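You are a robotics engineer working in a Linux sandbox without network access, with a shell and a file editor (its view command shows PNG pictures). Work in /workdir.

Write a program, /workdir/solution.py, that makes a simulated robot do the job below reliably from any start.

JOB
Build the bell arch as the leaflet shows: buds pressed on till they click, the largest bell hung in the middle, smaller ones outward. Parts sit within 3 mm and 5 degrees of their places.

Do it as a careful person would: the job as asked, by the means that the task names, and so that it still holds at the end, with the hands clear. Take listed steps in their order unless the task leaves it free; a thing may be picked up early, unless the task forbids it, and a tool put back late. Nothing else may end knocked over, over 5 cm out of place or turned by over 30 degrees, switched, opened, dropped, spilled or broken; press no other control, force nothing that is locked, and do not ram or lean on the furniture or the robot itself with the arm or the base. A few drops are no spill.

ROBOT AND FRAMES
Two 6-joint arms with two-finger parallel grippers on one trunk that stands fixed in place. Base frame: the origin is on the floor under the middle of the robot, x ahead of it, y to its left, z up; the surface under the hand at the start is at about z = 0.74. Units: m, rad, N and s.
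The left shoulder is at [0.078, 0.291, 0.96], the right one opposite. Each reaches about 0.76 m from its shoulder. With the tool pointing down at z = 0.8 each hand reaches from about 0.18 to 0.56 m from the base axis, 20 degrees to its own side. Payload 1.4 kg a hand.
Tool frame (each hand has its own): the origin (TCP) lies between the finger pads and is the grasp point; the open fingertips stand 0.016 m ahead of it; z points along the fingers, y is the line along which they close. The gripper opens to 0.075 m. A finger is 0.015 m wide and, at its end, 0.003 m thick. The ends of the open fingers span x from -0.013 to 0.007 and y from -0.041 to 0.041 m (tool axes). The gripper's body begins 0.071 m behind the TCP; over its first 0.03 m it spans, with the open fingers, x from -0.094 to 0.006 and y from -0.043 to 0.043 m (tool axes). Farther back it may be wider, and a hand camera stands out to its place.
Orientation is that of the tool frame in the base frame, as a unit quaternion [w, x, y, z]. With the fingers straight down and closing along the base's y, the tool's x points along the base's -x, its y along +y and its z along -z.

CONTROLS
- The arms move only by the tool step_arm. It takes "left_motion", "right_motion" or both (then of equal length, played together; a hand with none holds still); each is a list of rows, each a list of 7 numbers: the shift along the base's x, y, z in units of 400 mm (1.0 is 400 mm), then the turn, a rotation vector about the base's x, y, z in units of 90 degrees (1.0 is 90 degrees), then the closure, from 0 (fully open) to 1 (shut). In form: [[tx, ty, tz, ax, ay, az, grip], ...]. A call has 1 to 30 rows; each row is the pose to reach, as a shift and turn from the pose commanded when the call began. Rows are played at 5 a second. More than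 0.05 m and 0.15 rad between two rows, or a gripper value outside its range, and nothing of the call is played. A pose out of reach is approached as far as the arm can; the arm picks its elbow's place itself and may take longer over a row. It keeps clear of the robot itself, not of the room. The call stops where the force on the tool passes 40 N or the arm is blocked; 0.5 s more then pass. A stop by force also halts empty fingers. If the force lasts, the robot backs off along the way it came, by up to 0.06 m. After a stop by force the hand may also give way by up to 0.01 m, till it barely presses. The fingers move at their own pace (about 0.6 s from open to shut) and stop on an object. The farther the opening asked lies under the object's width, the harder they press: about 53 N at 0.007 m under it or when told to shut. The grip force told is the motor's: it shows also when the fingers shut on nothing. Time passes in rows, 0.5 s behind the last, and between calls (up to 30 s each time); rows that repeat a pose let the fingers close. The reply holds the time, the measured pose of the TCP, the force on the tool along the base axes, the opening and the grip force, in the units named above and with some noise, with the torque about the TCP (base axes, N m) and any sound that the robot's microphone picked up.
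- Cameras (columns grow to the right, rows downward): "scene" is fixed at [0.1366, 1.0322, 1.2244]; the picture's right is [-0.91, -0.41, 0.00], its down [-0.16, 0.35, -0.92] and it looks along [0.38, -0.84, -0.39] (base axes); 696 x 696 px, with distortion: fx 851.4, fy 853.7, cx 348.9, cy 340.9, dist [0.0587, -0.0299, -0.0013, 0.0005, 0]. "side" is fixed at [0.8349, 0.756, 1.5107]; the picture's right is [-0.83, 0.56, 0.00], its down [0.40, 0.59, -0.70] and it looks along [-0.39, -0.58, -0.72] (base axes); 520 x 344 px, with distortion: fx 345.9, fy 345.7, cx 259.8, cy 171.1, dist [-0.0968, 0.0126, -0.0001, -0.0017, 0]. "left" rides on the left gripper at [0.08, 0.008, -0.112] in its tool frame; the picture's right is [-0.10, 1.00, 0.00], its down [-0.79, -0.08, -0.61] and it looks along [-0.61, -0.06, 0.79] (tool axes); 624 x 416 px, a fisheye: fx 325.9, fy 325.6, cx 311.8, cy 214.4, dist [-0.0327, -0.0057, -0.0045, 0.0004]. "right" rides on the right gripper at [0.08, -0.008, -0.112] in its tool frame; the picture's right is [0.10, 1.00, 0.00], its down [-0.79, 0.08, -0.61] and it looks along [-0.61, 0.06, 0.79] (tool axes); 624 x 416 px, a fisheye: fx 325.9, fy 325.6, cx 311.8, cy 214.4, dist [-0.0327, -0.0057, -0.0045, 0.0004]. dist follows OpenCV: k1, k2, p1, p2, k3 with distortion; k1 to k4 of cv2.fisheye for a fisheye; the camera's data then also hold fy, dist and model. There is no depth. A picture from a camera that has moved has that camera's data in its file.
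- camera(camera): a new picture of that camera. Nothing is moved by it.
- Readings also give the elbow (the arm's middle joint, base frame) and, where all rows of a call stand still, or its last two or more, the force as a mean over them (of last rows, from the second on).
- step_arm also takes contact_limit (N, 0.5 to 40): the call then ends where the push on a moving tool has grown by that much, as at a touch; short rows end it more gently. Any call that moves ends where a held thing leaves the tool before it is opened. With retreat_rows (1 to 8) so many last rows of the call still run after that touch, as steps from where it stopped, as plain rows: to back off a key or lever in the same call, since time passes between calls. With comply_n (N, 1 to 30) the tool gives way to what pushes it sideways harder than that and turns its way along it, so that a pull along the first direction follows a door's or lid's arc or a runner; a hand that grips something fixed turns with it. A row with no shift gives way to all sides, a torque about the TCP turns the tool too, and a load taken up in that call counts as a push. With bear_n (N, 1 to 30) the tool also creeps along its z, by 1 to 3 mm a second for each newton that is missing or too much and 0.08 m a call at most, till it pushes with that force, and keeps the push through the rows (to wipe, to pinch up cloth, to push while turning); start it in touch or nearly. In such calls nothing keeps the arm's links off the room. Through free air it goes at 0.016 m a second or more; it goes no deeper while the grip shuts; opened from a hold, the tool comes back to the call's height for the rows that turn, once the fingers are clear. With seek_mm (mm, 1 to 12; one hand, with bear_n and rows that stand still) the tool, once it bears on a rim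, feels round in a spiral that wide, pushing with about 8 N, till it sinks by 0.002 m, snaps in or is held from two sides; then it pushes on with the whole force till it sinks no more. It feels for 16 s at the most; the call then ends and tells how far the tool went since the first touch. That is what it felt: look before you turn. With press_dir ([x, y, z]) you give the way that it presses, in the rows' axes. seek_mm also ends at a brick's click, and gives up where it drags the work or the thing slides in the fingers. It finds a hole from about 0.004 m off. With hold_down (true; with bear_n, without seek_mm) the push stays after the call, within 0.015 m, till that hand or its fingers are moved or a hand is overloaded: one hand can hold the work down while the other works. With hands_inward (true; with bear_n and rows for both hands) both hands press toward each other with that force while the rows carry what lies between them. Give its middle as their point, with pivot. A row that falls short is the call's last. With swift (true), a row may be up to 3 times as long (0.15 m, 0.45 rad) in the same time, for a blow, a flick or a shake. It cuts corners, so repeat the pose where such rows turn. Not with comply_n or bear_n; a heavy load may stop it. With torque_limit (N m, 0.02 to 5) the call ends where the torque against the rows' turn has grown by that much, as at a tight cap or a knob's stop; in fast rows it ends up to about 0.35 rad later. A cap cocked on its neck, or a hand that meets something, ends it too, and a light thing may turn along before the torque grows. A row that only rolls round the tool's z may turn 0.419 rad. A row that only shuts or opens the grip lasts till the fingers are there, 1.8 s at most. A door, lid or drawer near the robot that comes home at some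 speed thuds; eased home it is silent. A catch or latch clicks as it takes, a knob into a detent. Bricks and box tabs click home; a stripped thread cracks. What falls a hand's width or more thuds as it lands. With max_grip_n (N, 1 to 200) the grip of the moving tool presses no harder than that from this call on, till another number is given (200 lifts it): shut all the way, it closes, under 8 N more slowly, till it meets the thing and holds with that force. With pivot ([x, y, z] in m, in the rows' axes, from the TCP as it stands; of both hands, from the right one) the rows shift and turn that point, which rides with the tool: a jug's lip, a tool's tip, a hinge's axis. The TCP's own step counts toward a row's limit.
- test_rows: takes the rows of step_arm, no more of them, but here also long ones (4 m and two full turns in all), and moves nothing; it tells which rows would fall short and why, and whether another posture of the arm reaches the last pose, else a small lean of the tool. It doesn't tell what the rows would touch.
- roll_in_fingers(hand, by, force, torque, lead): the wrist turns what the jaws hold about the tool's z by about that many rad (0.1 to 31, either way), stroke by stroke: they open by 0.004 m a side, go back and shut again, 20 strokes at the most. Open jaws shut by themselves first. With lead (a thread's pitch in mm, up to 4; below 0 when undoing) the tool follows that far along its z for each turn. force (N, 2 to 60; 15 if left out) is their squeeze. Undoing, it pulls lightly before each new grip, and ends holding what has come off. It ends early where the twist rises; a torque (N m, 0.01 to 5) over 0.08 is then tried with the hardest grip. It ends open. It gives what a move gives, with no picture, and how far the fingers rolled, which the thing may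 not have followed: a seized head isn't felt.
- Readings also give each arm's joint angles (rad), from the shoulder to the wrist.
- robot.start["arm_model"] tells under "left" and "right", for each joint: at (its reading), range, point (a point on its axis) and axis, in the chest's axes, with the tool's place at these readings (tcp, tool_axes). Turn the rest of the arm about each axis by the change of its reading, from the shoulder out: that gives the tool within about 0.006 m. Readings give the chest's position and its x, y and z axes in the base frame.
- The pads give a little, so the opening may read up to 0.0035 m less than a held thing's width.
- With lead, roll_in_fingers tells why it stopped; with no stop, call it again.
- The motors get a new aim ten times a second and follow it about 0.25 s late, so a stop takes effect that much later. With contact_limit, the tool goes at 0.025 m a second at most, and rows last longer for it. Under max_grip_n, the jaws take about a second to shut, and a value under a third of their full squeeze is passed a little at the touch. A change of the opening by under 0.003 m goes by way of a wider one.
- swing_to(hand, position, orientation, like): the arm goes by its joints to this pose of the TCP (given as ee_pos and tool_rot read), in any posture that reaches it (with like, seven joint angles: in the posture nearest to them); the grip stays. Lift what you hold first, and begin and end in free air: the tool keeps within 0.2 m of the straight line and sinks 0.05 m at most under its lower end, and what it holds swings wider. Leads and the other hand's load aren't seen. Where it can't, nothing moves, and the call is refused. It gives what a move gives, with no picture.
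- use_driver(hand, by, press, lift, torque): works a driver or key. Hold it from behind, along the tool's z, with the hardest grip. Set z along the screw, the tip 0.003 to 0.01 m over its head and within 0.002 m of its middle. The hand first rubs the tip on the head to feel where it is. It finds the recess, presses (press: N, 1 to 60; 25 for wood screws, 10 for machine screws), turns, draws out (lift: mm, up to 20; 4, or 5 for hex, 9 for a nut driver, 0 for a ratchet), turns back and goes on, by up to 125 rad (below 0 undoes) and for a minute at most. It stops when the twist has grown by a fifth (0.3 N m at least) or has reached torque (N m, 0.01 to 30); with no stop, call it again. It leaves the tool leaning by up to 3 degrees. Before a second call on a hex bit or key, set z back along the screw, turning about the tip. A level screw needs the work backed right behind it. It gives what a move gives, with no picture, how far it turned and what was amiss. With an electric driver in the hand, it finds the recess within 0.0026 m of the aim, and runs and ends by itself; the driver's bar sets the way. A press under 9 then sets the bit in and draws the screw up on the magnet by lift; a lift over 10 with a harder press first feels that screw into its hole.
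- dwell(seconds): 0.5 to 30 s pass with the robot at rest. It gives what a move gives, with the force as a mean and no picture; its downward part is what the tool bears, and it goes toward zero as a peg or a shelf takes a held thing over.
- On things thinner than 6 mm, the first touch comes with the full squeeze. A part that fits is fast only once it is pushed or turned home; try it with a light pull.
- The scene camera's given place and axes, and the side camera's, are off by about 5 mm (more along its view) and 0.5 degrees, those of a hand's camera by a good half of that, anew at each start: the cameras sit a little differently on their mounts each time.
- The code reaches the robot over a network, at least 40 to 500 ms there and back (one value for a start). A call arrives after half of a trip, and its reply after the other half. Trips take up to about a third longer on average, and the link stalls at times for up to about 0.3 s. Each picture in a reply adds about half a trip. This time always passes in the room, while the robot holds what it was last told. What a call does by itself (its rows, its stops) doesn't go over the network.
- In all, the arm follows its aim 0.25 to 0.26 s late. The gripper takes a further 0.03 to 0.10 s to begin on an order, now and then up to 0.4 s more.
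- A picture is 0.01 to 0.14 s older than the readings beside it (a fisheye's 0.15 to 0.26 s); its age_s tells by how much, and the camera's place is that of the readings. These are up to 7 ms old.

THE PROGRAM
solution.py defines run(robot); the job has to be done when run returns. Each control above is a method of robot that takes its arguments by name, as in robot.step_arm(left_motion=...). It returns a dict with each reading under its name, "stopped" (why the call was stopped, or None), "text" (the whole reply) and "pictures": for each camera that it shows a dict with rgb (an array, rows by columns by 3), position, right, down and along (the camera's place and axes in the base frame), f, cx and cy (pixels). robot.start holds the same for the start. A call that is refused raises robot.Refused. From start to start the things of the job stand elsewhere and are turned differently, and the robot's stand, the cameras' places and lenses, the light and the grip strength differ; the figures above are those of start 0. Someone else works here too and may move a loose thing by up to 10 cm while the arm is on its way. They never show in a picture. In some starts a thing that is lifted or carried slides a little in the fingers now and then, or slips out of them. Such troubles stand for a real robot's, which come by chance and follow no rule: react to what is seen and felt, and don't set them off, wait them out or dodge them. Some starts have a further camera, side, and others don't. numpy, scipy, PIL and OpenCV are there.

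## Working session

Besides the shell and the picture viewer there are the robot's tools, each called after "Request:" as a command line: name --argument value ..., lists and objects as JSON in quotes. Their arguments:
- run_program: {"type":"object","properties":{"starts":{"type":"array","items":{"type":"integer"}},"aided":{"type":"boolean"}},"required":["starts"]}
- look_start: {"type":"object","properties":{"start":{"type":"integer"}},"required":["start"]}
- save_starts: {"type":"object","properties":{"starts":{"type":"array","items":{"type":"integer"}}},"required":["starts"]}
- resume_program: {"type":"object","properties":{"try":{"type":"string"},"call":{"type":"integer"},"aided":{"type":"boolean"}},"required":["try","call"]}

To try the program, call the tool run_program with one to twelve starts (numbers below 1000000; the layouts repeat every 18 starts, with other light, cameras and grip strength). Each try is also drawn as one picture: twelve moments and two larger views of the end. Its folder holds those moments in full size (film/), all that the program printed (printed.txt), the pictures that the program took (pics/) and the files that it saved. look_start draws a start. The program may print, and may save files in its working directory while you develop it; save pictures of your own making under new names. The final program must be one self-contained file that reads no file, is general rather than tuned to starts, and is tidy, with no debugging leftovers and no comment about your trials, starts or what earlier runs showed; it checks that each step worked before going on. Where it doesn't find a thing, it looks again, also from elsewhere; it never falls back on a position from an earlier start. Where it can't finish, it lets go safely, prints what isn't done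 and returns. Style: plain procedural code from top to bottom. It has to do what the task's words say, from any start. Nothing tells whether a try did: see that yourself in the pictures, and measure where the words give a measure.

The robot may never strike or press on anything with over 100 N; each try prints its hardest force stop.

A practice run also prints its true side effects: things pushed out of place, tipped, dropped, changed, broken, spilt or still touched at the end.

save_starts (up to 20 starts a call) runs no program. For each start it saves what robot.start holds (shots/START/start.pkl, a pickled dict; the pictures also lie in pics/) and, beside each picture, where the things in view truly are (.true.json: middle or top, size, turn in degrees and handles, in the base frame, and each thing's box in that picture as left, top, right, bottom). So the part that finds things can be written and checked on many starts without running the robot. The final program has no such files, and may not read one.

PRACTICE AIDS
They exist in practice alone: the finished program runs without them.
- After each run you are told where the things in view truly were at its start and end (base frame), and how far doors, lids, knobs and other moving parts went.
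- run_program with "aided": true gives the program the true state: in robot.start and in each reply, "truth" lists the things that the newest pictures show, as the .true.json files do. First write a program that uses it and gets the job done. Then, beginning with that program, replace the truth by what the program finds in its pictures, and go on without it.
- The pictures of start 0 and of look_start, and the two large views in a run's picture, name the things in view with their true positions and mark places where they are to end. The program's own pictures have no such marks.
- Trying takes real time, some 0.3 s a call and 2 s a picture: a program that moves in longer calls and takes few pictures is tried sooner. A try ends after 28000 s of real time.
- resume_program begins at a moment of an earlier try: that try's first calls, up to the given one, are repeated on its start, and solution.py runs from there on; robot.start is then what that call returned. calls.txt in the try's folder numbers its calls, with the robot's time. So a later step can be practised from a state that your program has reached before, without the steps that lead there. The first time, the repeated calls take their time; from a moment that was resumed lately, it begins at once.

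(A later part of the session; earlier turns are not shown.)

Request:
run_program --starts '[25,32,20,31,18,22,23,26,34,35,19,29]' --aided true

```text
start 25: the program ran to its end; ended at 1199 s after 739 calls; force stops 0; side effects: none; picture: runs/012_start25/film.png
truly, at the start (base frame, m): rosewood plinth middle [0.614, 0.083, 0.772], turned 8.0 degrees; turned post middle [0.474, 0.512, 0.847], turned 15.0 degrees; turned post middle [0.587, -0.062, 0.83], turned -52.0 degrees; lintel middle [0.327, 0.206, 0.799], turned -90.0 degrees; tiny brass bell middle [0.314, -0.044, 0.78], turned -90.0 degrees; small brass bell middle [0.529, 0.547, 0.783], turned -1.0 degrees; medium brass bell middle [0.512, -0.276, 0.75], turned 176.0 degrees; large brass bell middle [0.479, 0.383, 0.789], turned 30.0 degrees; medium brass bell middle [0.392, 0.475, 0.786], turned 38.0 degrees; small brass bell middle [0.367, -0.074, 0.783], turned -4.0 degrees; tiny brass bell middle [0.406, -0.153, 0.78], turned -134.0 degrees; brass bud middle [0.49, 0.296, 0.778], turned 128.0 degrees; brass bud middle [0.445, -0.069, 0.778], turned 55.0 degrees; blue felt board middle [0.412, 0.207, 0.755], turned -90.0 degrees
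truly, at the end (base frame, m): rosewood plinth middle [0.464, 0.207, 0.775], turned -78.0 degrees; turned post middle [0.448, 0.372, 0.863], turned -4.0 degrees; turned post middle [0.515, 0.049, 0.863], turned -55.0 degrees; lintel middle [0.46, 0.206, 0.949], turned -78.0 degrees; tiny brass bell middle [0.47, 0.076, 0.908], turned -78.0 degrees; small brass bell middle [0.461, 0.118, 0.906], turned -78.0 degrees; medium brass bell middle [0.453, 0.16, 0.903], turned -78.0 degrees; large brass bell middle [0.444, 0.202, 0.9], turned 102.0 degrees; medium brass bell middle [0.435, 0.244, 0.903], turned 102.0 degrees; small brass bell middle [0.427, 0.287, 0.906], turned 102.0 degrees; tiny brass bell middle [0.418, 0.329, 0.908], turned -78.0 degrees; brass bud middle [0.447, 0.371, 0.962], turned -123.0 degrees; brass bud middle [0.514, 0.048, 0.962], turned 28.0 degrees; blue felt board middle [0.412, 0.207, 0.755], turned -90.0 degrees
end 739 1199.3 1669 left []

start 32: the program ran to its end; ended at 2131 s after 1081 calls; force stops 0; side effects: none; picture: runs/012_start32/film.png
truly, at the start (base frame, m): rosewood plinth middle [0.589, 0.158, 0.775], turned 88.0 degrees; turned post middle [0.443, 0.311, 0.847], turned 93.0 degrees; turned post middle [0.472, -0.059, 0.847], turned 109.0 degrees; lintel middle [0.344, 0.145, 0.79], turned 91.0 degrees; tiny brass bell middle [0.366, -0.075, 0.78], turned -91.0 degrees; small brass bell middle [0.387, 0.511, 0.783], turned 26.0 degrees; medium brass bell middle [0.619, -0.232, 0.786], turned -42.0 degrees; large brass bell middle [0.461, 0.587, 0.789], turned -38.0 degrees; medium brass bell middle [0.384, 0.39, 0.786], turned -91.0 degrees; small brass bell middle [0.481, 0.046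, 0.783], turned -94.0 degrees; tiny brass bell middle [0.522, -0.21, 0.78], turned -179.0 degrees; brass bud middle [0.607, 0.5, 0.778], turned -46.0 degrees; brass bud middle [0.466, -0.25, 0.778], turned 83.0 degrees; blue felt board middle [0.468, 0.174, 0.755], turned -91.0 degrees
truly, at the end (base frame, m): rosewood plinth middle [0.472, 0.169, 0.775], turned 90.0 degrees; turned post middle [0.455, 0.334, 0.863], turned 105.0 degrees; turned post middle [0.454, 0.004, 0.863], turned 117.0 degrees; lintel middle [0.476, 0.169, 0.949], turned 90.0 degrees; tiny brass bell middle [0.493, 0.298, 0.908], turned -90.0 degrees; small brass bell middle [0.493, 0.083, 0.906], turned 90.0 degrees; medium brass bell middle [0.493, 0.126, 0.903], turned -90.0 degrees; large brass bell middle [0.493, 0.169, 0.9], turned -90.0 degrees; medium brass bell middle [0.493, 0.212, 0.903], turned -90.0 degrees; small brass bell middle [0.493, 0.255, 0.906], turned -90.0 degrees; tiny brass bell middle [0.493, 0.04, 0.908], turned -90.0 degrees; brass bud middle [0.456, 0.334, 0.962], turned -43.0 degrees; brass bud middle [0.455, 0.004, 0.962], turned 156.0 degrees
end 1081 2130.8 2697 left ['tiny']

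start 20: the program ran to its end; ended at 1609 s after 822 calls; force stops 1, the hardest at 40 N; side effects: none; picture: runs/012_start20/film.png
truly, at the start (base frame, m): rosewood plinth middle [0.459, 0.2, 0.775], turned 101.0 degrees; turned post middle [0.526, 0.557, 0.847], turned 59.0 degrees; turned post middle [0.432, -0.178, 0.847], turned 116.0 degrees; lintel middle [0.29, 0.209, 0.799], turned -90.0 degrees; tiny brass bell middle [0.289, -0.066, 0.78], turned -146.0 degrees; small brass bell middle [0.286, 0.511, 0.783], turned 148.0 degrees; medium brass bell middle [0.492, -0.193, 0.786], turned 3.0 degrees; large brass bell middle [0.457, 0.701, 0.752], turned -4.0 degrees; medium brass bell middle [0.347, 0.562, 0.786], turned -80.0 degrees; small brass bell middle [0.274, -0.012, 0.783], turned 115.0 degrees; tiny brass bell middle [0.355, -0.21, 0.78], turned -51.0 degrees; brass bud middle [0.426, 0.548, 0.778], turned 46.0 degrees; brass bud middle [0.568, -0.093, 0.75], turned 76.0 degrees; blue felt board middle [0.374, 0.21, 0.755], turned -90.0 degrees
truly, at the end (base frame, m): rosewood plinth middle [0.459, 0.2, 0.775], turned 101.0 degrees; turned post middle [0.413, 0.359, 0.863], turned 40.0 degrees; turned post middle [0.477, 0.035, 0.863], turned 138.0 degrees; lintel middle [0.467, 0.201, 0.949], turned 101.0 degrees; tiny brass bell middle [0.459, 0.331, 0.909], turned -79.0 degrees; small brass bell middle [0.5, 0.12, 0.906], turned 101.0 degrees; medium brass bell middle [0.493, 0.162, 0.904], turned -79.0 degrees; large brass bell middle [0.484, 0.204, 0.901], turned -79.0 degrees; medium brass bell middle [0.475, 0.246, 0.904], turned -79.0 degrees; small brass bell middle [0.467, 0.288, 0.906], turned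 -79.0 degrees; tiny brass bell middle [0.509, 0.078, 0.909], turned -79.0 degrees; brass bud middle [0.481, 0.036, 0.961], turned -63.0 degrees; brass bud middle [0.416, 0.359, 0.961], turned -23.0 degrees; blue felt board middle [0.374, 0.21, 0.755], turned -90.0 degrees
end 822 1609.1 2259 left []

start 31: the program ran to its end; ended at 135 s after 70 calls; force stops 0; side effects: none; picture: runs/012_start31/film.png
truly, at the start (base frame, m): rosewood plinth middle [0.494, 0.048, 0.775], turned -90.0 degrees; turned post middle [0.662, 0.219, 0.807], turned -54.0 degrees; turned post middle [0.619, -0.054, 0.83], turned -23.0 degrees; lintel middle [0.34, 0.048, 0.799], turned -90.0 degrees; tiny brass bell middle [0.34, -0.283, 0.78], turned 165.0 degrees; small brass bell middle [0.574, 0.463, 0.783], turned 51.0 degrees; medium brass bell middle [0.474, -0.322, 0.786], turned 178.0 degrees; large brass bell middle [0.636, 0.315, 0.759], turned 78.0 degrees; medium brass bell middle [0.327, 0.428, 0.786], turned -128.0 degrees; small brass bell middle [0.293, -0.344, 0.783], turned 2.0 degrees; tiny brass bell middle [0.4, -0.326, 0.78], turned 64.0 degrees; brass bud middle [0.438, 0.268, 0.778], turned -98.0 degrees; brass bud middle [0.57, -0.372, 0.778], turned 2.0 degrees; blue felt board middle [0.424, 0.048, 0.755], turned -90.0 degrees
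truly, at the end (base frame, m): rosewood plinth middle [0.494, 0.048, 0.775], turned -90.0 degrees; turned post middle [0.662, 0.219, 0.807], turned -54.0 degrees; turned post middle [0.512, -0.117, 0.862], turned -72.0 degrees; lintel middle [0.34, 0.048, 0.799], turned -90.0 degrees; tiny brass bell middle [0.34, -0.283, 0.78], turned 165.0 degrees; small brass bell middle [0.574, 0.463, 0.783], turned 51.0 degrees; medium brass bell middle [0.474, -0.322, 0.786], turned 178.0 degrees; large brass bell middle [0.636, 0.315, 0.759], turned 78.0 degrees; medium brass bell middle [0.327, 0.428, 0.786], turned -128.0 degrees; small brass bell middle [0.293, -0.344, 0.783], turned 2.0 degrees; tiny brass bell middle [0.4, -0.326, 0.78], turned 64.0 degrees; brass bud middle [0.438, 0.268, 0.778], turned -98.0 degrees; brass bud middle [0.57, -0.372, 0.778], turned 2.0 degrees
end 70 134.4 236 left ['post', 'lintel', 'bud', 'large', 'medium', 'small', 'tiny']

start 18: the program ran to its end; ended at 1103 s after 544 calls; force stops 0; side effects: none; picture: runs/012_start18/film.png
truly, at the start (base frame, m): rosewood plinth middle [0.481, 0.198, 0.775], turned -90.0 degrees; turned post middle [0.561, 0.587, 0.847], turned -155.0 degrees; turned post middle [0.398, -0.205, 0.847], turned -97.0 degrees; lintel middle [0.326, 0.198, 0.799], turned -90.0 degrees; tiny brass bell middle [0.311, -0.052, 0.78], turned -90.0 degrees; small brass bell middle [0.632, 0.5, 0.748], turned -94.0 degrees; medium brass bell middle [0.627, -0.156, 0.75], turned 82.0 degrees; large brass bell middle [0.445, 0.565, 0.789], turned -78.0 degrees; medium brass bell middle [0.418, 0.445, 0.786], turned -21.0 degrees; small brass bell middle [0.363, -0.058, 0.783], turned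 144.0 degrees; tiny brass bell middle [0.343, -0.231, 0.78], turned 163.0 degrees; brass bud middle [0.554, 0.436, 0.778], turned 67.0 degrees; brass bud middle [0.282, -0.159, 0.778], turned -107.0 degrees; blue felt board middle [0.411, 0.198, 0.755], turned -90.0 degrees
truly, at the end (base frame, m): rosewood plinth middle [0.481, 0.198, 0.775], turned -90.0 degrees; turned post middle [0.499, 0.363, 0.863], turned 156.0 degrees; turned post middle [0.499, 0.034, 0.863], turned -96.0 degrees; lintel middle [0.479, 0.198, 0.95], turned -90.0 degrees; tiny brass bell middle [0.461, 0.069, 0.91], turned -90.0 degrees; small brass bell middle [0.461, 0.112, 0.907], turned -90.0 degrees; medium brass bell middle [0.461, 0.155, 0.905], turned 90.0 degrees; large brass bell middle [0.461, 0.198, 0.902], turned -90.0 degrees; medium brass bell middle [0.461, 0.241, 0.905], turned -90.0 degrees; small brass bell middle [0.461, 0.284, 0.907], turned -90.0 degrees; tiny brass bell middle [0.461, 0.327, 0.91], turned -90.0 degrees; brass bud middle [0.498, 0.363, 0.961], turned 153.0 degrees; brass bud middle [0.499, 0.034, 0.961], turned -110.0 degrees; blue felt board middle [0.411, 0.198, 0.755], turned -90.0 degrees
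end 544 1103.2 1471 left []

start 22: the program ran to its end; ended at 910 s after 550 calls; force stops 0; side effects: none; picture: runs/012_start22/film.png
truly, at the start (base frame, m): rosewood plinth middle [0.453, 0.21, 0.775], turned -91.0 degrees; turned post middle [0.429, 0.545, 0.847], turned 162.0 degrees; turned post middle [0.49, -0.182, 0.847], turned 98.0 degrees; lintel middle [0.298, 0.241, 0.79], turned 94.0 degrees; tiny brass bell middle [0.279, -0.037, 0.78], turned -91.0 degrees; small brass bell middle [0.523, 0.533, 0.783], turned -98.0 degrees; medium brass bell middle [0.423, -0.172, 0.786], turned 30.0 degrees; large brass bell middle [0.456, 0.609, 0.789], turned 111.0 degrees; medium brass bell middle [0.385, 0.607, 0.786], turned 63.0 degrees; small brass bell middle [0.322, -0.004, 0.783], turned -179.0 degrees; tiny brass bell middle [0.399, -0.108, 0.78], turned -40.0 degrees; brass bud middle [0.381, 0.373, 0.778], turned -79.0 degrees; brass bud middle [0.318, -0.182, 0.778], turned 101.0 degrees; blue felt board middle [0.383, 0.211, 0.755], turned -91.0 degrees
truly, at the end (base frame, m): rosewood plinth middle [0.453, 0.21, 0.775], turned -91.0 degrees; turned post middle [0.473, 0.374, 0.863], turned 147.0 degrees; turned post middle [0.467, 0.045, 0.863], turned 113.0 degrees; lintel middle [0.449, 0.21, 0.95], turned -91.0 degrees; tiny brass bell middle [0.433, 0.339, 0.909], turned -91.0 degrees; small brass bell middle [0.432, 0.296, 0.907], turned -91.0 degrees; medium brass bell middle [0.431, 0.253, 0.904], turned 89.0 degrees; large brass bell middle [0.431, 0.21, 0.901], turned 89.0 degrees; medium brass bell middle [0.43, 0.167, 0.904], turned 89.0 degrees; small brass bell middle [0.429, 0.124, 0.907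], turned -91.0 degrees; tiny brass bell middle [0.428, 0.081, 0.909], turned -91.0 degrees; brass bud middle [0.465, 0.045, 0.961], turned -141.0 degrees; brass bud middle [0.471, 0.374, 0.961], turned 104.0 degrees; blue felt board middle [0.383, 0.211, 0.755], turned -91.0 degrees
end 550 909.5 1316 left []

start 23: the program ran to its end; ended at 908 s after 615 calls; force stops 0; side effects: none; picture: runs/012_start23/film.png
truly, at the start (base frame, m): rosewood plinth middle [0.547, 0.086, 0.775], turned -90.0 degrees; turned post middle [0.473, 0.354, 0.847], turned -161.0 degrees; turned post middle [0.4, -0.321, 0.847], turned 96.0 degrees; lintel middle [0.395, 0.137, 0.79], turned 87.0 degrees; tiny brass bell middle [0.376, -0.163, 0.78], turned -90.0 degrees; small brass bell middle [0.635, 0.383, 0.783], turned -166.0 degrees; medium brass bell middle [0.618, -0.299, 0.786], turned -2.0 degrees; large brass bell middle [0.431, 0.486, 0.789], turned 157.0 degrees; medium brass bell middle [0.342, 0.39, 0.786], turned 34.0 degrees; small brass bell middle [0.631, -0.032, 0.783], turned -33.0 degrees; tiny brass bell middle [0.439, -0.267, 0.78], turned -114.0 degrees; brass bud middle [0.524, 0.369, 0.778], turned -36.0 degrees; brass bud middle [0.526, -0.188, 0.778], turned 112.0 degrees; blue felt board middle [0.477, 0.086, 0.755], turned -90.0 degrees
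truly, at the end (base frame, m): rosewood plinth middle [0.547, 0.086, 0.775], turned -90.0 degrees; turned post middle [0.566, 0.251, 0.862], turned 177.0 degrees; turned post middle [0.565, -0.08, 0.862], turned 116.0 degrees; lintel middle [0.546, 0.085, 0.95], turned -90.0 degrees; tiny brass bell middle [0.529, 0.215, 0.91], turned -90.0 degrees; small brass bell middle [0.528, 0.171, 0.907], turned -90.0 degrees; medium brass bell middle [0.527, 0.042, 0.905], turned -90.0 degrees; large brass bell middle [0.528, 0.085, 0.902], turned 90.0 degrees; medium brass bell middle [0.528, 0.128, 0.905], turned 90.0 degrees; small brass bell middle [0.527, -0.001, 0.907], turned -90.0 degrees; tiny brass bell middle [0.527, -0.043, 0.91], turned -90.0 degrees; brass bud middle [0.566, 0.251, 0.961], turned -122.0 degrees; brass bud middle [0.564, -0.08, 0.961], turned 172.0 degrees
end 615 908.2 1339 left []

start 26: the program ran to its end; ended at 833 s after 486 calls; force stops 0; side effects: none; picture: runs/012_start26/film.png
truly, at the start (base frame, m): rosewood plinth middle [0.39, 0.245, 0.775], turned -88.0 degrees; turned post middle [0.541, 0.192, 0.755], turned 33.0 degrees; turned post middle [0.232, -0.01, 0.847], turned 88.0 degrees; lintel middle [0.235, 0.241, 0.799], turned -88.0 degrees; tiny brass bell middle [0.233, -0.108, 0.78], turned 14.0 degrees; small brass bell middle [0.266, 0.657, 0.783], turned -23.0 degrees; medium brass bell middle [0.442, -0.072, 0.786], turned 179.0 degrees; large brass bell middle [0.193, 0.619, 0.789], turned 103.0 degrees; medium brass bell middle [0.283, 0.59, 0.786], turned 164.0 degrees; small brass bell middle [0.306, -0.007, 0.783], turned -88.0 degrees; tiny brass bell middle [0.27, -0.15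, 0.78], turned 23.0 degrees; brass bud middle [0.374, 0.525, 0.778], turned -126.0 degrees; brass bud middle [0.324, -0.155, 0.778], turned -120.0 degrees; blue felt board middle [0.32, 0.244, 0.755], turned -88.0 degrees
truly, at the end (base frame, m): rosewood plinth middle [0.39, 0.245, 0.775], turned -88.0 degrees; turned post middle [0.403, 0.411, 0.863], turned 115.0 degrees; turned post middle [0.411, 0.081, 0.863], turned 117.0 degrees; lintel middle [0.387, 0.246, 0.95], turned -89.0 degrees; tiny brass bell middle [0.372, 0.116, 0.909], turned -89.0 degrees; small brass bell middle [0.367, 0.331, 0.907], turned -89.0 degrees; medium brass bell middle [0.37, 0.202, 0.904], turned -88.0 degrees; large brass bell middle [0.369, 0.245, 0.901], turned 91.0 degrees; medium brass bell middle [0.368, 0.288, 0.904], turned 91.0 degrees; small brass bell middle [0.371, 0.159, 0.907], turned -89.0 degrees; tiny brass bell middle [0.365, 0.374, 0.909], turned 91.0 degrees; brass bud middle [0.402, 0.411, 0.961], turned -74.0 degrees; brass bud middle [0.41, 0.081, 0.961], turned -154.0 degrees; blue felt board middle [0.32, 0.244, 0.755], turned -88.0 degrees
end 486 832.8 1209 left []

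start 34: the program ran to its end; ended at 1005 s after 600 calls; force stops 0; side effects: none; picture: runs/012_start34/film.png
truly, at the start (base frame, m): rosewood plinth middle [0.394, 0.248, 0.775], turned -90.0 degrees; turned post middle [0.377, 0.781, 0.754], turned -7.0 degrees; turned post middle [0.302, 0.144, 0.847], turned -78.0 degrees; lintel middle [0.24, 0.248, 0.799], turned -90.0 degrees; tiny brass bell middle [0.227, 0.022, 0.78], turned 91.0 degrees; small brass bell middle [0.242, 0.622, 0.783], turned 30.0 degrees; medium brass bell middle [0.269, -0.133, 0.786], turned 33.0 degrees; large brass bell middle [0.36, 0.568, 0.789], turned 145.0 degrees; medium brass bell middle [0.194, 0.559, 0.786], turned -82.0 degrees; small brass bell middle [0.323, 0.014, 0.783], turned -178.0 degrees; tiny brass bell middle [0.373, -0.11, 0.78], turned 84.0 degrees; brass bud middle [0.507, 0.432, 0.751], turned -89.0 degrees; brass bud middle [0.36, -0.035, 0.778], turned -101.0 degrees; blue felt board middle [0.324, 0.248, 0.755], turned -90.0 degrees
truly, at the end (base frame, m): rosewood plinth middle [0.394, 0.248, 0.775], turned -90.0 degrees; turned post middle [0.411, 0.413, 0.863], turned -23.0 degrees; turned post middle [0.411, 0.083, 0.863], turned -80.0 degrees; lintel middle [0.391, 0.248, 0.95], turned -90.0 degrees; tiny brass bell middle [0.373, 0.119, 0.909], turned 90.0 degrees; small brass bell middle [0.373, 0.162, 0.907], turned -90.0 degrees; medium brass bell middle [0.373, 0.205, 0.904], turned 90.0 degrees; large brass bell middle [0.373, 0.249, 0.901], turned 91.0 degrees; medium brass bell middle [0.373, 0.291, 0.904], turned -90.0 degrees; small brass bell middle [0.373, 0.334, 0.907], turned 90.0 degrees;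 tiny brass bell middle [0.373, 0.377, 0.909], turned 90.0 degrees; brass bud middle [0.41, 0.413, 0.961], turned 71.0 degrees; brass bud middle [0.41, 0.083, 0.961], turned -26.0 degrees; blue felt board middle [0.324, 0.248, 0.755], turned -90.0 degrees; bell arch leaflet middle [0.622, 0.448, 0.873], turned -90.0 degrees
end 600 1004.7 1517 left []

start 35: the program ran to its end; ended at 1055 s after 571 calls; force stops 0; side effects: none; picture: runs/012_start35/film.png
truly, at the start (base frame, m): rosewood plinth middle [0.376, 0.201, 0.775], turned -89.0 degrees; turned post middle [0.445, 0.592, 0.847], turned 163.0 degrees; turned post middle [0.519, 0.092, 0.83], turned 34.0 degrees; lintel middle [0.221, 0.199, 0.799], turned -89.0 degrees; tiny brass bell middle [0.193, -0.018, 0.78], turned 54.0 degrees; small brass bell middle [0.244, 0.453, 0.783], turned 79.0 degrees; medium brass bell middle [0.53, -0.178, 0.75], turned -98.0 degrees; large brass bell middle [0.376, 0.693, 0.752], turned 6.0 degrees; medium brass bell middle [0.415, 0.536, 0.786], turned 145.0 degrees; small brass bell middle [0.289, -0.05, 0.783], turned -89.0 degrees; tiny brass bell middle [0.37, -0.155, 0.78], turned -46.0 degrees; brass bud middle [0.335, 0.529, 0.778], turned 33.0 degrees; brass bud middle [0.251, -0.207, 0.778], turned 61.0 degrees; blue felt board middle [0.306, 0.201, 0.755], turned -89.0 degrees; bell arch leaflet middle [0.638, 0.372, 0.873], turned -95.0 degrees
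truly, at the end (base frame, m): rosewood plinth middle [0.376, 0.201, 0.775], turned -89.0 degrees; turned post middle [0.391, 0.366, 0.863], turned 137.0 degrees; turned post middle [0.396, 0.037, 0.863], turned 13.0 degrees; lintel middle [0.374, 0.201, 0.95], turned -89.0 degrees; tiny brass bell middle [0.354, 0.33, 0.91], turned 91.0 degrees; small brass bell middle [0.354, 0.287, 0.907], turned 91.0 degrees; medium brass bell middle [0.356, 0.158, 0.905], turned 91.0 degrees; large brass bell middle [0.355, 0.201, 0.902], turned -89.0 degrees; medium brass bell middle [0.355, 0.244, 0.905], turned 91.0 degrees; small brass bell middle [0.356, 0.115, 0.907], turned 91.0 degrees; tiny brass bell middle [0.357, 0.072, 0.91], turned -89.0 degrees; brass bud middle [0.391, 0.366, 0.961], turned 59.0 degrees; brass bud middle [0.395, 0.037, 0.961], turned 38.0 degrees; blue felt board middle [0.306, 0.201, 0.755], turned -89.0 degrees
end 571 1054.8 1499 left []

start 19: the program ran to its end; ended at 961 s after 569 calls; force stops 0; side effects: none; picture: runs/012_start19/film.png
truly, at the start (base frame, m): rosewood plinth middle [0.446, 0.08, 0.775], turned -87.0 degrees; turned post middle [0.429, 0.489, 0.847], turned -4.0 degrees; turned post middle [0.525, -0.202, 0.847], turned 152.0 degrees; lintel middle [0.292, 0.039, 0.79], turned 93.0 degrees; tiny brass bell middle [0.301, -0.189, 0.78], turned 151.0 degrees; small brass bell middle [0.346, 0.446, 0.783], turned -150.0 degrees; medium brass bell middle [0.417, -0.296, 0.786], turned 168.0 degrees; large brass bell middle [0.577, 0.35, 0.752], turned 75.0 degrees; medium brass bell middle [0.264, 0.414, 0.786], turned -102.0 degrees; small brass bell middle [0.592, -0.063, 0.748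], turned -98.0 degrees; tiny brass bell middle [0.362, -0.299, 0.78], turned 160.0 degrees; brass bud middle [0.234, 0.307, 0.778], turned 88.0 degrees; brass bud middle [0.282, -0.324, 0.778], turned 61.0 degrees; blue felt board middle [0.376, 0.076, 0.755], turned -87.0 degrees
truly, at the end (base frame, m): rosewood plinth middle [0.446, 0.08, 0.775], turned -87.0 degrees; turned post middle [0.455, 0.245, 0.863], turned -41.0 degrees; turned post middle [0.473, -0.084, 0.863], turned 165.0 degrees; lintel middle [0.443, 0.079, 0.949], turned -87.0 degrees; tiny brass bell middle [0.433, -0.051, 0.908], turned 93.0 degrees; small brass bell middle [0.421, 0.164, 0.906], turned -87.0 degrees; medium brass bell middle [0.428, 0.035, 0.903], turned 93.0 degrees; large brass bell middle [0.426, 0.078, 0.9], turned 93.0 degrees; medium brass bell middle [0.424, 0.121, 0.903], turned -87.0 degrees; small brass bell middle [0.431, -0.008, 0.906], turned -87.0 degrees; tiny brass bell middle [0.419, 0.207, 0.908], turned -87.0 degrees; brass bud middle [0.454, 0.245, 0.962], turned -59.0 degrees; brass bud middle [0.472, -0.084, 0.962], turned -156.0 degrees
end 569 960.8 1409 left []

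start 29: the program ran to its end; ended at 1145 s after 680 calls; force stops 0; side effects: none; picture: runs/012_start29/film.png
truly, at the start (base frame, m): rosewood plinth middle [0.441, 0.044, 0.775], turned -87.0 degrees; turned post middle [0.531, 0.205, 0.83], turned 172.0 degrees; turned post middle [0.648, -0.187, 0.755], turned 92.0 degrees; lintel middle [0.278, 0.012, 0.792], turned 105.0 degrees; tiny brass bell middle [0.283, -0.214, 0.78], turned -87.0 degrees; small brass bell middle [0.354, 0.381, 0.783], turned -75.0 degrees; medium brass bell middle [0.521, -0.296, 0.786], turned 66.0 degrees; large brass bell middle [0.298, 0.361, 0.789], turned -93.0 degrees; medium brass bell middle [0.393, 0.273, 0.786], turned -108.0 degrees; small brass bell middle [0.238, -0.217, 0.783], turned 86.0 degrees; tiny brass bell middle [0.327, -0.384, 0.78], turned 17.0 degrees; brass bud middle [0.256, 0.418, 0.778], turned -139.0 degrees; brass bud middle [0.341, -0.336, 0.778], turned 3.0 degrees; blue felt board middle [0.371, 0.041, 0.755], turned -87.0 degrees
truly, at the end (base frame, m): rosewood plinth middle [0.441, 0.044, 0.775], turned -87.0 degrees; turned post middle [0.45, 0.21, 0.863], turned 164.0 degrees; turned post middle [0.467, -0.12, 0.863], turned -130.0 degrees; lintel middle [0.437, 0.044, 0.949], turned -87.0 degrees; tiny brass bell middle [0.414, 0.172, 0.908], turned 93.0 degrees; small brass bell middle [0.416, 0.129, 0.906], turned -87.0 degrees; medium brass bell middle [0.422, 0.0, 0.903], turned 93.0 degrees; large brass bell middle [0.42, 0.043, 0.9], turned -87.0 degrees; medium brass bell middle [0.418, 0.086, 0.903], turned -87.0 degrees; small brass bell middle [0.424, -0.043, 0.906], turned 93.0 degrees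; tiny brass bell middle [0.427, -0.086, 0.908], turned 93.0 degrees; brass bud middle [0.448, 0.209, 0.961], turned 43.0 degrees; brass bud middle [0.466, -0.12, 0.962], turned 145.0 degrees
end 680 1145.1 1657 left []
```

```bash
cd /workdir; cat runs/012_start31/dbg.txt; for s in 20 32 25 29 19 18 22 23 26 34 35; do echo == $s; sed -n '/upright/,$p' runs/012_start$s/dbg.txt | grep -v "check" | cut -c1-110 | head -22; done
```

```text
found [('lea', 0), ('pli', 66), ('lin', 72), ('pos', 58), ('med', 56), ('bud', 65), ('tin', 60), ('tin', 58), ('sma', 56), ('med', 60), ('lar', 58), ('bud', 61), ('sma', 57), ('pos', 59)] missing []
#28 t47 r119 post goal -1 right belly 58 p0.0 m0.5 from [620. -54. 821.]
  take [-0.8 -0.  -0.5] 25.4 0.66
  lower 0 0 True [0.8 0.9 5.8] [ 0.  -0.5  2.3] []
  home -0.3 [0.3 0.1 0.3] [-0.7  1.   3.5]
  home -1.2 [-0.   0.1  1.2] [-2.  -0.1  5.8]
  down 0.0
  check post 0.77 206 [-2.1 -0.5  0.7] [0.1 0.2 0. ]
no move post
  LOSE #59-64 post [448.  61. 773.] [448. -41. 773.]
no move post
  LOSE #64-69 post [448. -41. 773.] [447. 108. 773.]
Not done: 1 of 2 post
Not done: 1 of 1 lintel
Not done: 2 of 2 bud
Not done: 1 of 1 large
Not done: 2 of 2 medium
Not done: 2 of 2 small
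Not done: 2 of 2 tiny
Not done: the arch was not seen to stand upright
end 70 134.4 236 left ['post', 'lintel', 'bud', 'large', 'medium', 'small', 'tiny']
== 20
#770 upright
  crest 1.2372615597239074 left [ 0.   0.5 -0.9] 0.0015
  lean 0.27 [-0.8  2.3 -1.3] 0.28441149027461937
  pinched 0.0078 [-1.9  0.1  0.4]
  lean 0.37 [-2.3  0.4 -0.3] 0.2906994313784037
  lean 0.55 [-3.4  0.1  0.9] 0.19444970033830014
  crest 1.2290349393609352 left [ 0.   0.5 -0.9] 0.0035
  lean 0.27 [-0.6  1.7 -0.1] 0.28611657165732685
  pinched 0.0078 [-3.7  0.9  1.2]
  lean 0.35 [-3.2  0.8 -0.6] 0.2865469849380333
  lean 0.54 [-2.4  0.   0.8] 0.18650436973787915
  crest 1.216059773557394 left [ 0.   0.5 -0.9] 0.0055
  lean 0.39 [-2.2 -0.2 -0.4] 0.27833998243172836
  pinched 0.0078 [-5.   1.3  0.1]
  lean 0.36 [-2.8  0.4 -0.1] 0.29173877481493216
  lean 0.55 [-2.3 -0.   0.7] 0.19082974349643372
Not done: the arch was not seen to stand upright
end 822 1609.1 2259 left []
== 32
#862 upright
  crest 1.1550011493692547 left [-0.1  0.5 -0.9] 0.0015
  lean 0.45 [-1.3 -0.5 -0.3] 0.27628735911126817
  pinched 0.0078 [ 5.4 -0.4 -0.4]
  lean 0.33 [-1.2  1.1 -0.8] 0.30699893432478476
  lean 0.57 [-2.2 -0.7 -0.4] 0.18900508044225425
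  crest 1.1357429854050456 left [-0.1  0.5 -0.9] 0.0035
  lean 0.42 [-2.5 -1.1  1.6] 0.2728303195071678
  pinched 0.0081 [-1.2  1.2 -0.9]
  lean 0.37 [1.5 1.3 0.9] 0.30309714500401524
  lean 0.53 [-1.2  0.2 -0.9] 0.19323722161988588
  crest 1.1262747392344492 left [-0.1  0.5 -0.9] 0.0055
  lean 0.35 [-1.2 -0.6  0.3] 0.2736563800614261
  pinched 0.0078 [ 0.1  1.1 -0.2]
  lean 0.37 [3.  1.5 0.4] 0.302216824333615
  lean 0.53 [-1.4  0.2 -0.1] 0.19063805580470441
  LOSE #922-1007 tiny [495. 297. 898.] False
Not done: 1 of 2 tiny
Not done: the arch was not seen to stand upright
end 1081 2130.8 2697 left ['tiny']
== 25
#720 upright
  crest 1.1560714063764808 left [ 0.1 -0.5 -0.9] 0.0015
  lean 0.25 [-3.6 -2.2 -0.9] 0.2974257105932505
  pinched 0.0079 [3.4 2.5 0.7]
  lean 0.4 [-2.5  1.1  0.1] 0.28972020203131954
  lean 0.53 [-0.1 -0.   0.3] 0.2017022847475665
end 739 1199.3 1669 left []
== 29
#630 upright
  crest 1.1993378185020767 left [ 0.1 -0.5 -0.9] 0.0015
  lean 0.44 [-3.5  0.5 -0.7] 0.2822651492288062
  pinched 0.0077 [9.9 0.  1. ]
  lean 0.27 [-1.9  0.  -0.2] 0.28573488121497265
  lean 0.58 [-1.5 -1.2 -1.4] 0.16166106698154933
  crest 1.1991206368987268 left [ 0.1 -0.5 -0.9] 0.0035
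  lean 0.41 [-1.6 -0.5 -2. ] 0.2858860918736619
  pinched 0.0081 [ 5.5 -0.4  2. ]
  lean 0.38 [-2.5  0.2 -0. ] 0.28721691719181014
  lean 0.53 [-2.  -0.4 -1.2] 0.16361386111936424
  crest 1.212252947212138 left [ 0.  -0.5 -0.9] 0.0055
  lean 0.41 [-4.7  0.7 -1.3] 0.2920676863442478
  pinched 0.0079 [2.9 0.8 1.2]
  lean 0.45 [ 2.8 -0.9 -2. ] 0.2745660062594761
  lean 0.49 [ 0.3 -0.2  0.7] 0.19626850519243863
end 680 1145.1 1657 left []
== 19
#551 upright
  crest 1.1843563115494138 left [ 0.1 -0.5 -0.9] 0.0015
  lean 0.45 [-1.3  0.3 -0.3] 0.288544860860524
  pinched 0.008 [3.8 1.9 0.8]
  lean 0.38 [-2.2 -0.1  0.2] 0.2885317491329543
  lean 0.51 [ 0.3 -0.1 -0.1] 0.20797338700181273
end 569 960.8 1409 left []
== 18
#528 upright
  crest 1.008285330331844 left [ 0.2 -0.3 -0.9] 0.0015
  lean 0.49 [-0.1 -0.  -0.6] 0.32138597717835543
  pinched 0.0118 [0.8 0.2 2. ]
  lean 0.44 [ 0.5 -0.2 -0.4] 0.3133560055948258
  lean 0.56 [ 0.  -0.   1.2] 0.17730641457380192
end 544 1103.2 1471 left []
== 22
#514 upright
  crest 1.028843927472931 left [ 0.2 -0.3 -0.9] 0.0015
  lean 0.26 [-2.9 -0.8 -0.4] 0.2859433683767168
  pinched 0.012 [1.3 0.  1. ]
  lean 0.33 [-2.7 -0.1  0.5] 0.2801672804397145
  lean 0.5 [-2.6 -0.1 -0.2] 0.19676181669422346
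  crest 1.0285583311202287 left [ 0.2 -0.3 -0.9] 0.0035
  lean 0.4 [-4.3  1.1 -0.5] 0.282550006555982
  pinched 0.012 [ 2.3 -0.4 -0.6]
  lean 0.33 [-1.2  0.3  0.5] 0.28066653731738667
  lean 0.55 [-0.6 -0.1 -0.3] 0.18748424695750207
end 550 909.5 1316 left []
== 23
#593 upright
  crest 0.8689231833895029 left [ 0.3 -0.5 -0.8] 0.0015
  lean 0.39 [-2.2 -1.7 -0.8] 0.3030609333363338
  pinched 0.0135 [ 5.2 -1.4  0.2]
  lean 0.44 [ 1.2 -1.1 -0.8] 0.30663299700539043
  lean 0.58 [ 0.7 -0.1 -0.9] 0.1347948309706411
end 615 908.2 1339 left []
== 26
#467 upright
  crest 1.0572405708870118 left [ 0.2  0.  -1. ] 0.0015
  lean 0.51 [-1.6  0.1 -0.1] 0.3098119747412563
  pinched 0.012 [ 0.6 -1.1  2.2]
  lean 0.39 [-0.1 -0.4 -0. ] 0.30485878349433737
  lean 0.57 [-0.5 -0.2  0.9] 0.17294851211694168
end 486 832.8 1209 left []
== 34
#582 upright
  crest 1.0534463766618904 left [ 0.2  0.  -1. ] 0.0015
  lean 0.54 [-1.7 -0.2  0. ] 0.3125693035539091
  pinched 0.0121 [0.8 0.2 0.8]
  lean 0.33 [-2.9 -0.   0.9] 0.2853417891807897
  lean 0.53 [-0.7  0.3  0.7] 0.18486788382489622
end 600 1004.7 1517 left []
== 35
#553 upright
  crest 1.1191173535138852 left [ 0.1 -0.5 -0.9] 0.0015
  lean 0.43 [-2.4  0.3 -1.8] 0.2792169798278751
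  pinched 0.0093 [ 2.4 -0.7  0.7]
  lean 0.38 [-0.7  0.3 -0.3] 0.2680236028057992
  lean 0.55 [-0.6  0.2  0.2] 0.19179793047923507
end 571 1054.8 1499 left []
```

```bash
cd /workdir && for s in 20 32 25 29 19 18 22 23 26 34 35; do echo == $s; grep -E "failed|LOSE|no move|REFUSED|False|EXC" runs/012_start$s/dbg.txt | cut -c1-120 | head -14; done
```

```text
== 20
  lower 0 0 False [-3.5 -2.3 -0.3] [-4.7 -3.5  6.7] []
  failed 0.0403 ['snap']
  failed 0.0011 []
  LOSE #410-414 medium [ 448. -135.  842.] [ 475. -155.  774.]
  LOSE #439-444 medium [414. -60. 775.] [ 396. -130.  773.]
  failed 0.0 ['snap', 'thud']
  LOSE #496-501 small [507. 367. 986.] [500. 413. 768.]
  failed 0.0215 ['snap', 'thud']
== 32
  lower 0 0 False [0.2 0.3 0.5] [-4.3 -3.6  5.5] []
  lower -1 0 False [-1.9 -0.5  1.7] [-4.4 -4.2  5.4] []
  lower 1 0 False [-2.7 -2.   1.5] [-6.4 -4.5  3.2] []
  lower 0 0 False [-3.2 -3.7  1.2] [-7.4 -3.1  2.9] []
no move bud
  LOSE #362-367 bud [623. 506. 758.] [615. 502. 766.]
  LOSE #390-394 bud [477. 505. 770.] [476. 511. 773.]
  failed 0.0 ['snap', 'thud']
  LOSE #705-709 tiny [ 494.  391. 1051.] [533. 428. 767.]
  failed 0.0 ['snap', 'thud']
  LOSE #757-761 tiny [413. 445. 830.] [407. 440. 766.]
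  failed 0.0 ['snap', 'thud']
  LOSE #803-807 tiny [383. 444. 792.] [391. 450. 766.]
  LOSE #922-1007 tiny [495. 297. 898.] False
== 25
  failed 0.0202 ['pop', 'snap']
  LOSE #613-617 small [511. 542. 770.] [531. 548. 771.]
== 29
  lower 0 0 False [-3.7 -2.7  0.8] [-1.8 -2.1  6.6] []
  lower -1 0 False [-2.9 -3.2  0.4] [-1.6  0.1  7.6] []
  lower 1 0 False [-1.8 -2.7  1. ] [-2.2 -1.8  7.4] []
  lower 0 0 False [-3.9 -1.7  1.9] [-3.2 -0.9  7.5] []
  lower 0 1 False [-1.5 -2.   0.7] [-1.7 -0.9  7.6] []
  lower 0 -1 False [-2.3 -2.7  1.5] [-1.2 -1.   6.9] []
  lower -2 0 False [-3.2 -1.1  1.2] [-2.2  0.2  6.2] []
  lower 2 0 False [-2.9 -2.8  0.7] [-1.1 -1.7  6.1] []
  lower 1 1 False [-4.8 -1.3  1.3] [-3.3 -1.1  5.8] []
  lower -1 -1 False [-3.7 -0.6  1.4] [-1.8 -0.6  7.6] []
  lower 1 -1 False [-4.7 -0.4  0.7] [-3.6 -0.8  4.7] []
  lower -1 1 False [-3.1 -2.9  0.6] [ 0.3 -0.9  6.4] []
  failed 0.025 []
  lower 0 0 False [-2.6 -2.6  1.6] [-3.2 -1.9  7.6] []
== 19
  lower 0 0 False [-3.9 -2.6 -1.7] [-7.6 -3.6  6.1] []
  lower 0 0 False [-11.   -0.1   9.8] [-3.1  1.8  2.8] []
  lower -1 0 False [-8.8 -7.8 10.4] [-4.3  3.6  1.8] []
== 18
  failed 0.0 ['snap', 'thud']
  LOSE #222-227 large [382. 182. 894.] [369. 246. 775.]
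== 22
  lower 0 0 False [-2.2 -0.4  1.5] [-7.4 -1.3  4.7] []
  lower 0 0 False [-14.6  -3.7  11.5] [-6.1  1.5  3.6] []
  lower -1 0 False [-16.5   0.1   3. ] [-6.9  0.7  4.1] []
  failed 0.0 []
  LOSE #197-202 bud [398. -89. 906.] [ 336. -128.  769.]
== 23
  lower 0 0 False [-5.1  0.4 -1.7] [-8.8  1.7  4.6] []
  lower -1 0 False [-1.1  1.2 -0.6] [-10.1   0.9   4.7] []
  lower 1 0 False [ 0.4  0.7 -0.8] [-8.   0.1  4.5] []
  lower 0 0 False [-3.5  1.   0.1] [-9.3 -0.5  5.3] []
  lower 0 0 False [-5.5  2.7  0.5] [-4.6  2.7  5.1] []
  lower -1 0 False [-1.3  1.2  2.2] [-1.5  2.1  4.1] []
  lower 1 0 False [-0.9  2.   1.6] [-1.7  1.5  3.5] []
  lower 0 0 False [-2.9  1.2  2.7] [-4.5  4.9  3. ] []
  lower 0 1 False [-2.9  1.6  2.1] [-1.2  0.4  3.3] []
  lower 0 -1 False [-0.3  1.2  2.8] [-4.7  3.2  3.4] []
  lower 0 0 False [-8.9  1.   5.2] [-7.8  4.   2. ] []
  lower 0 0 False [-5.6  2.2  2.5] [-8.2 -1.1  2.5] []
== 26
  lower 0 0 False [-3.4  2.3  2. ] [-3.9  2.1  4.2] []
== 34
  lower 0 0 False [-2.8 -1.1 -1.2] [-4.7 -1.9 10.9] []
== 35
  LOSE #420-425 small [290. -49. 768.] [236. -79. 771.]
```

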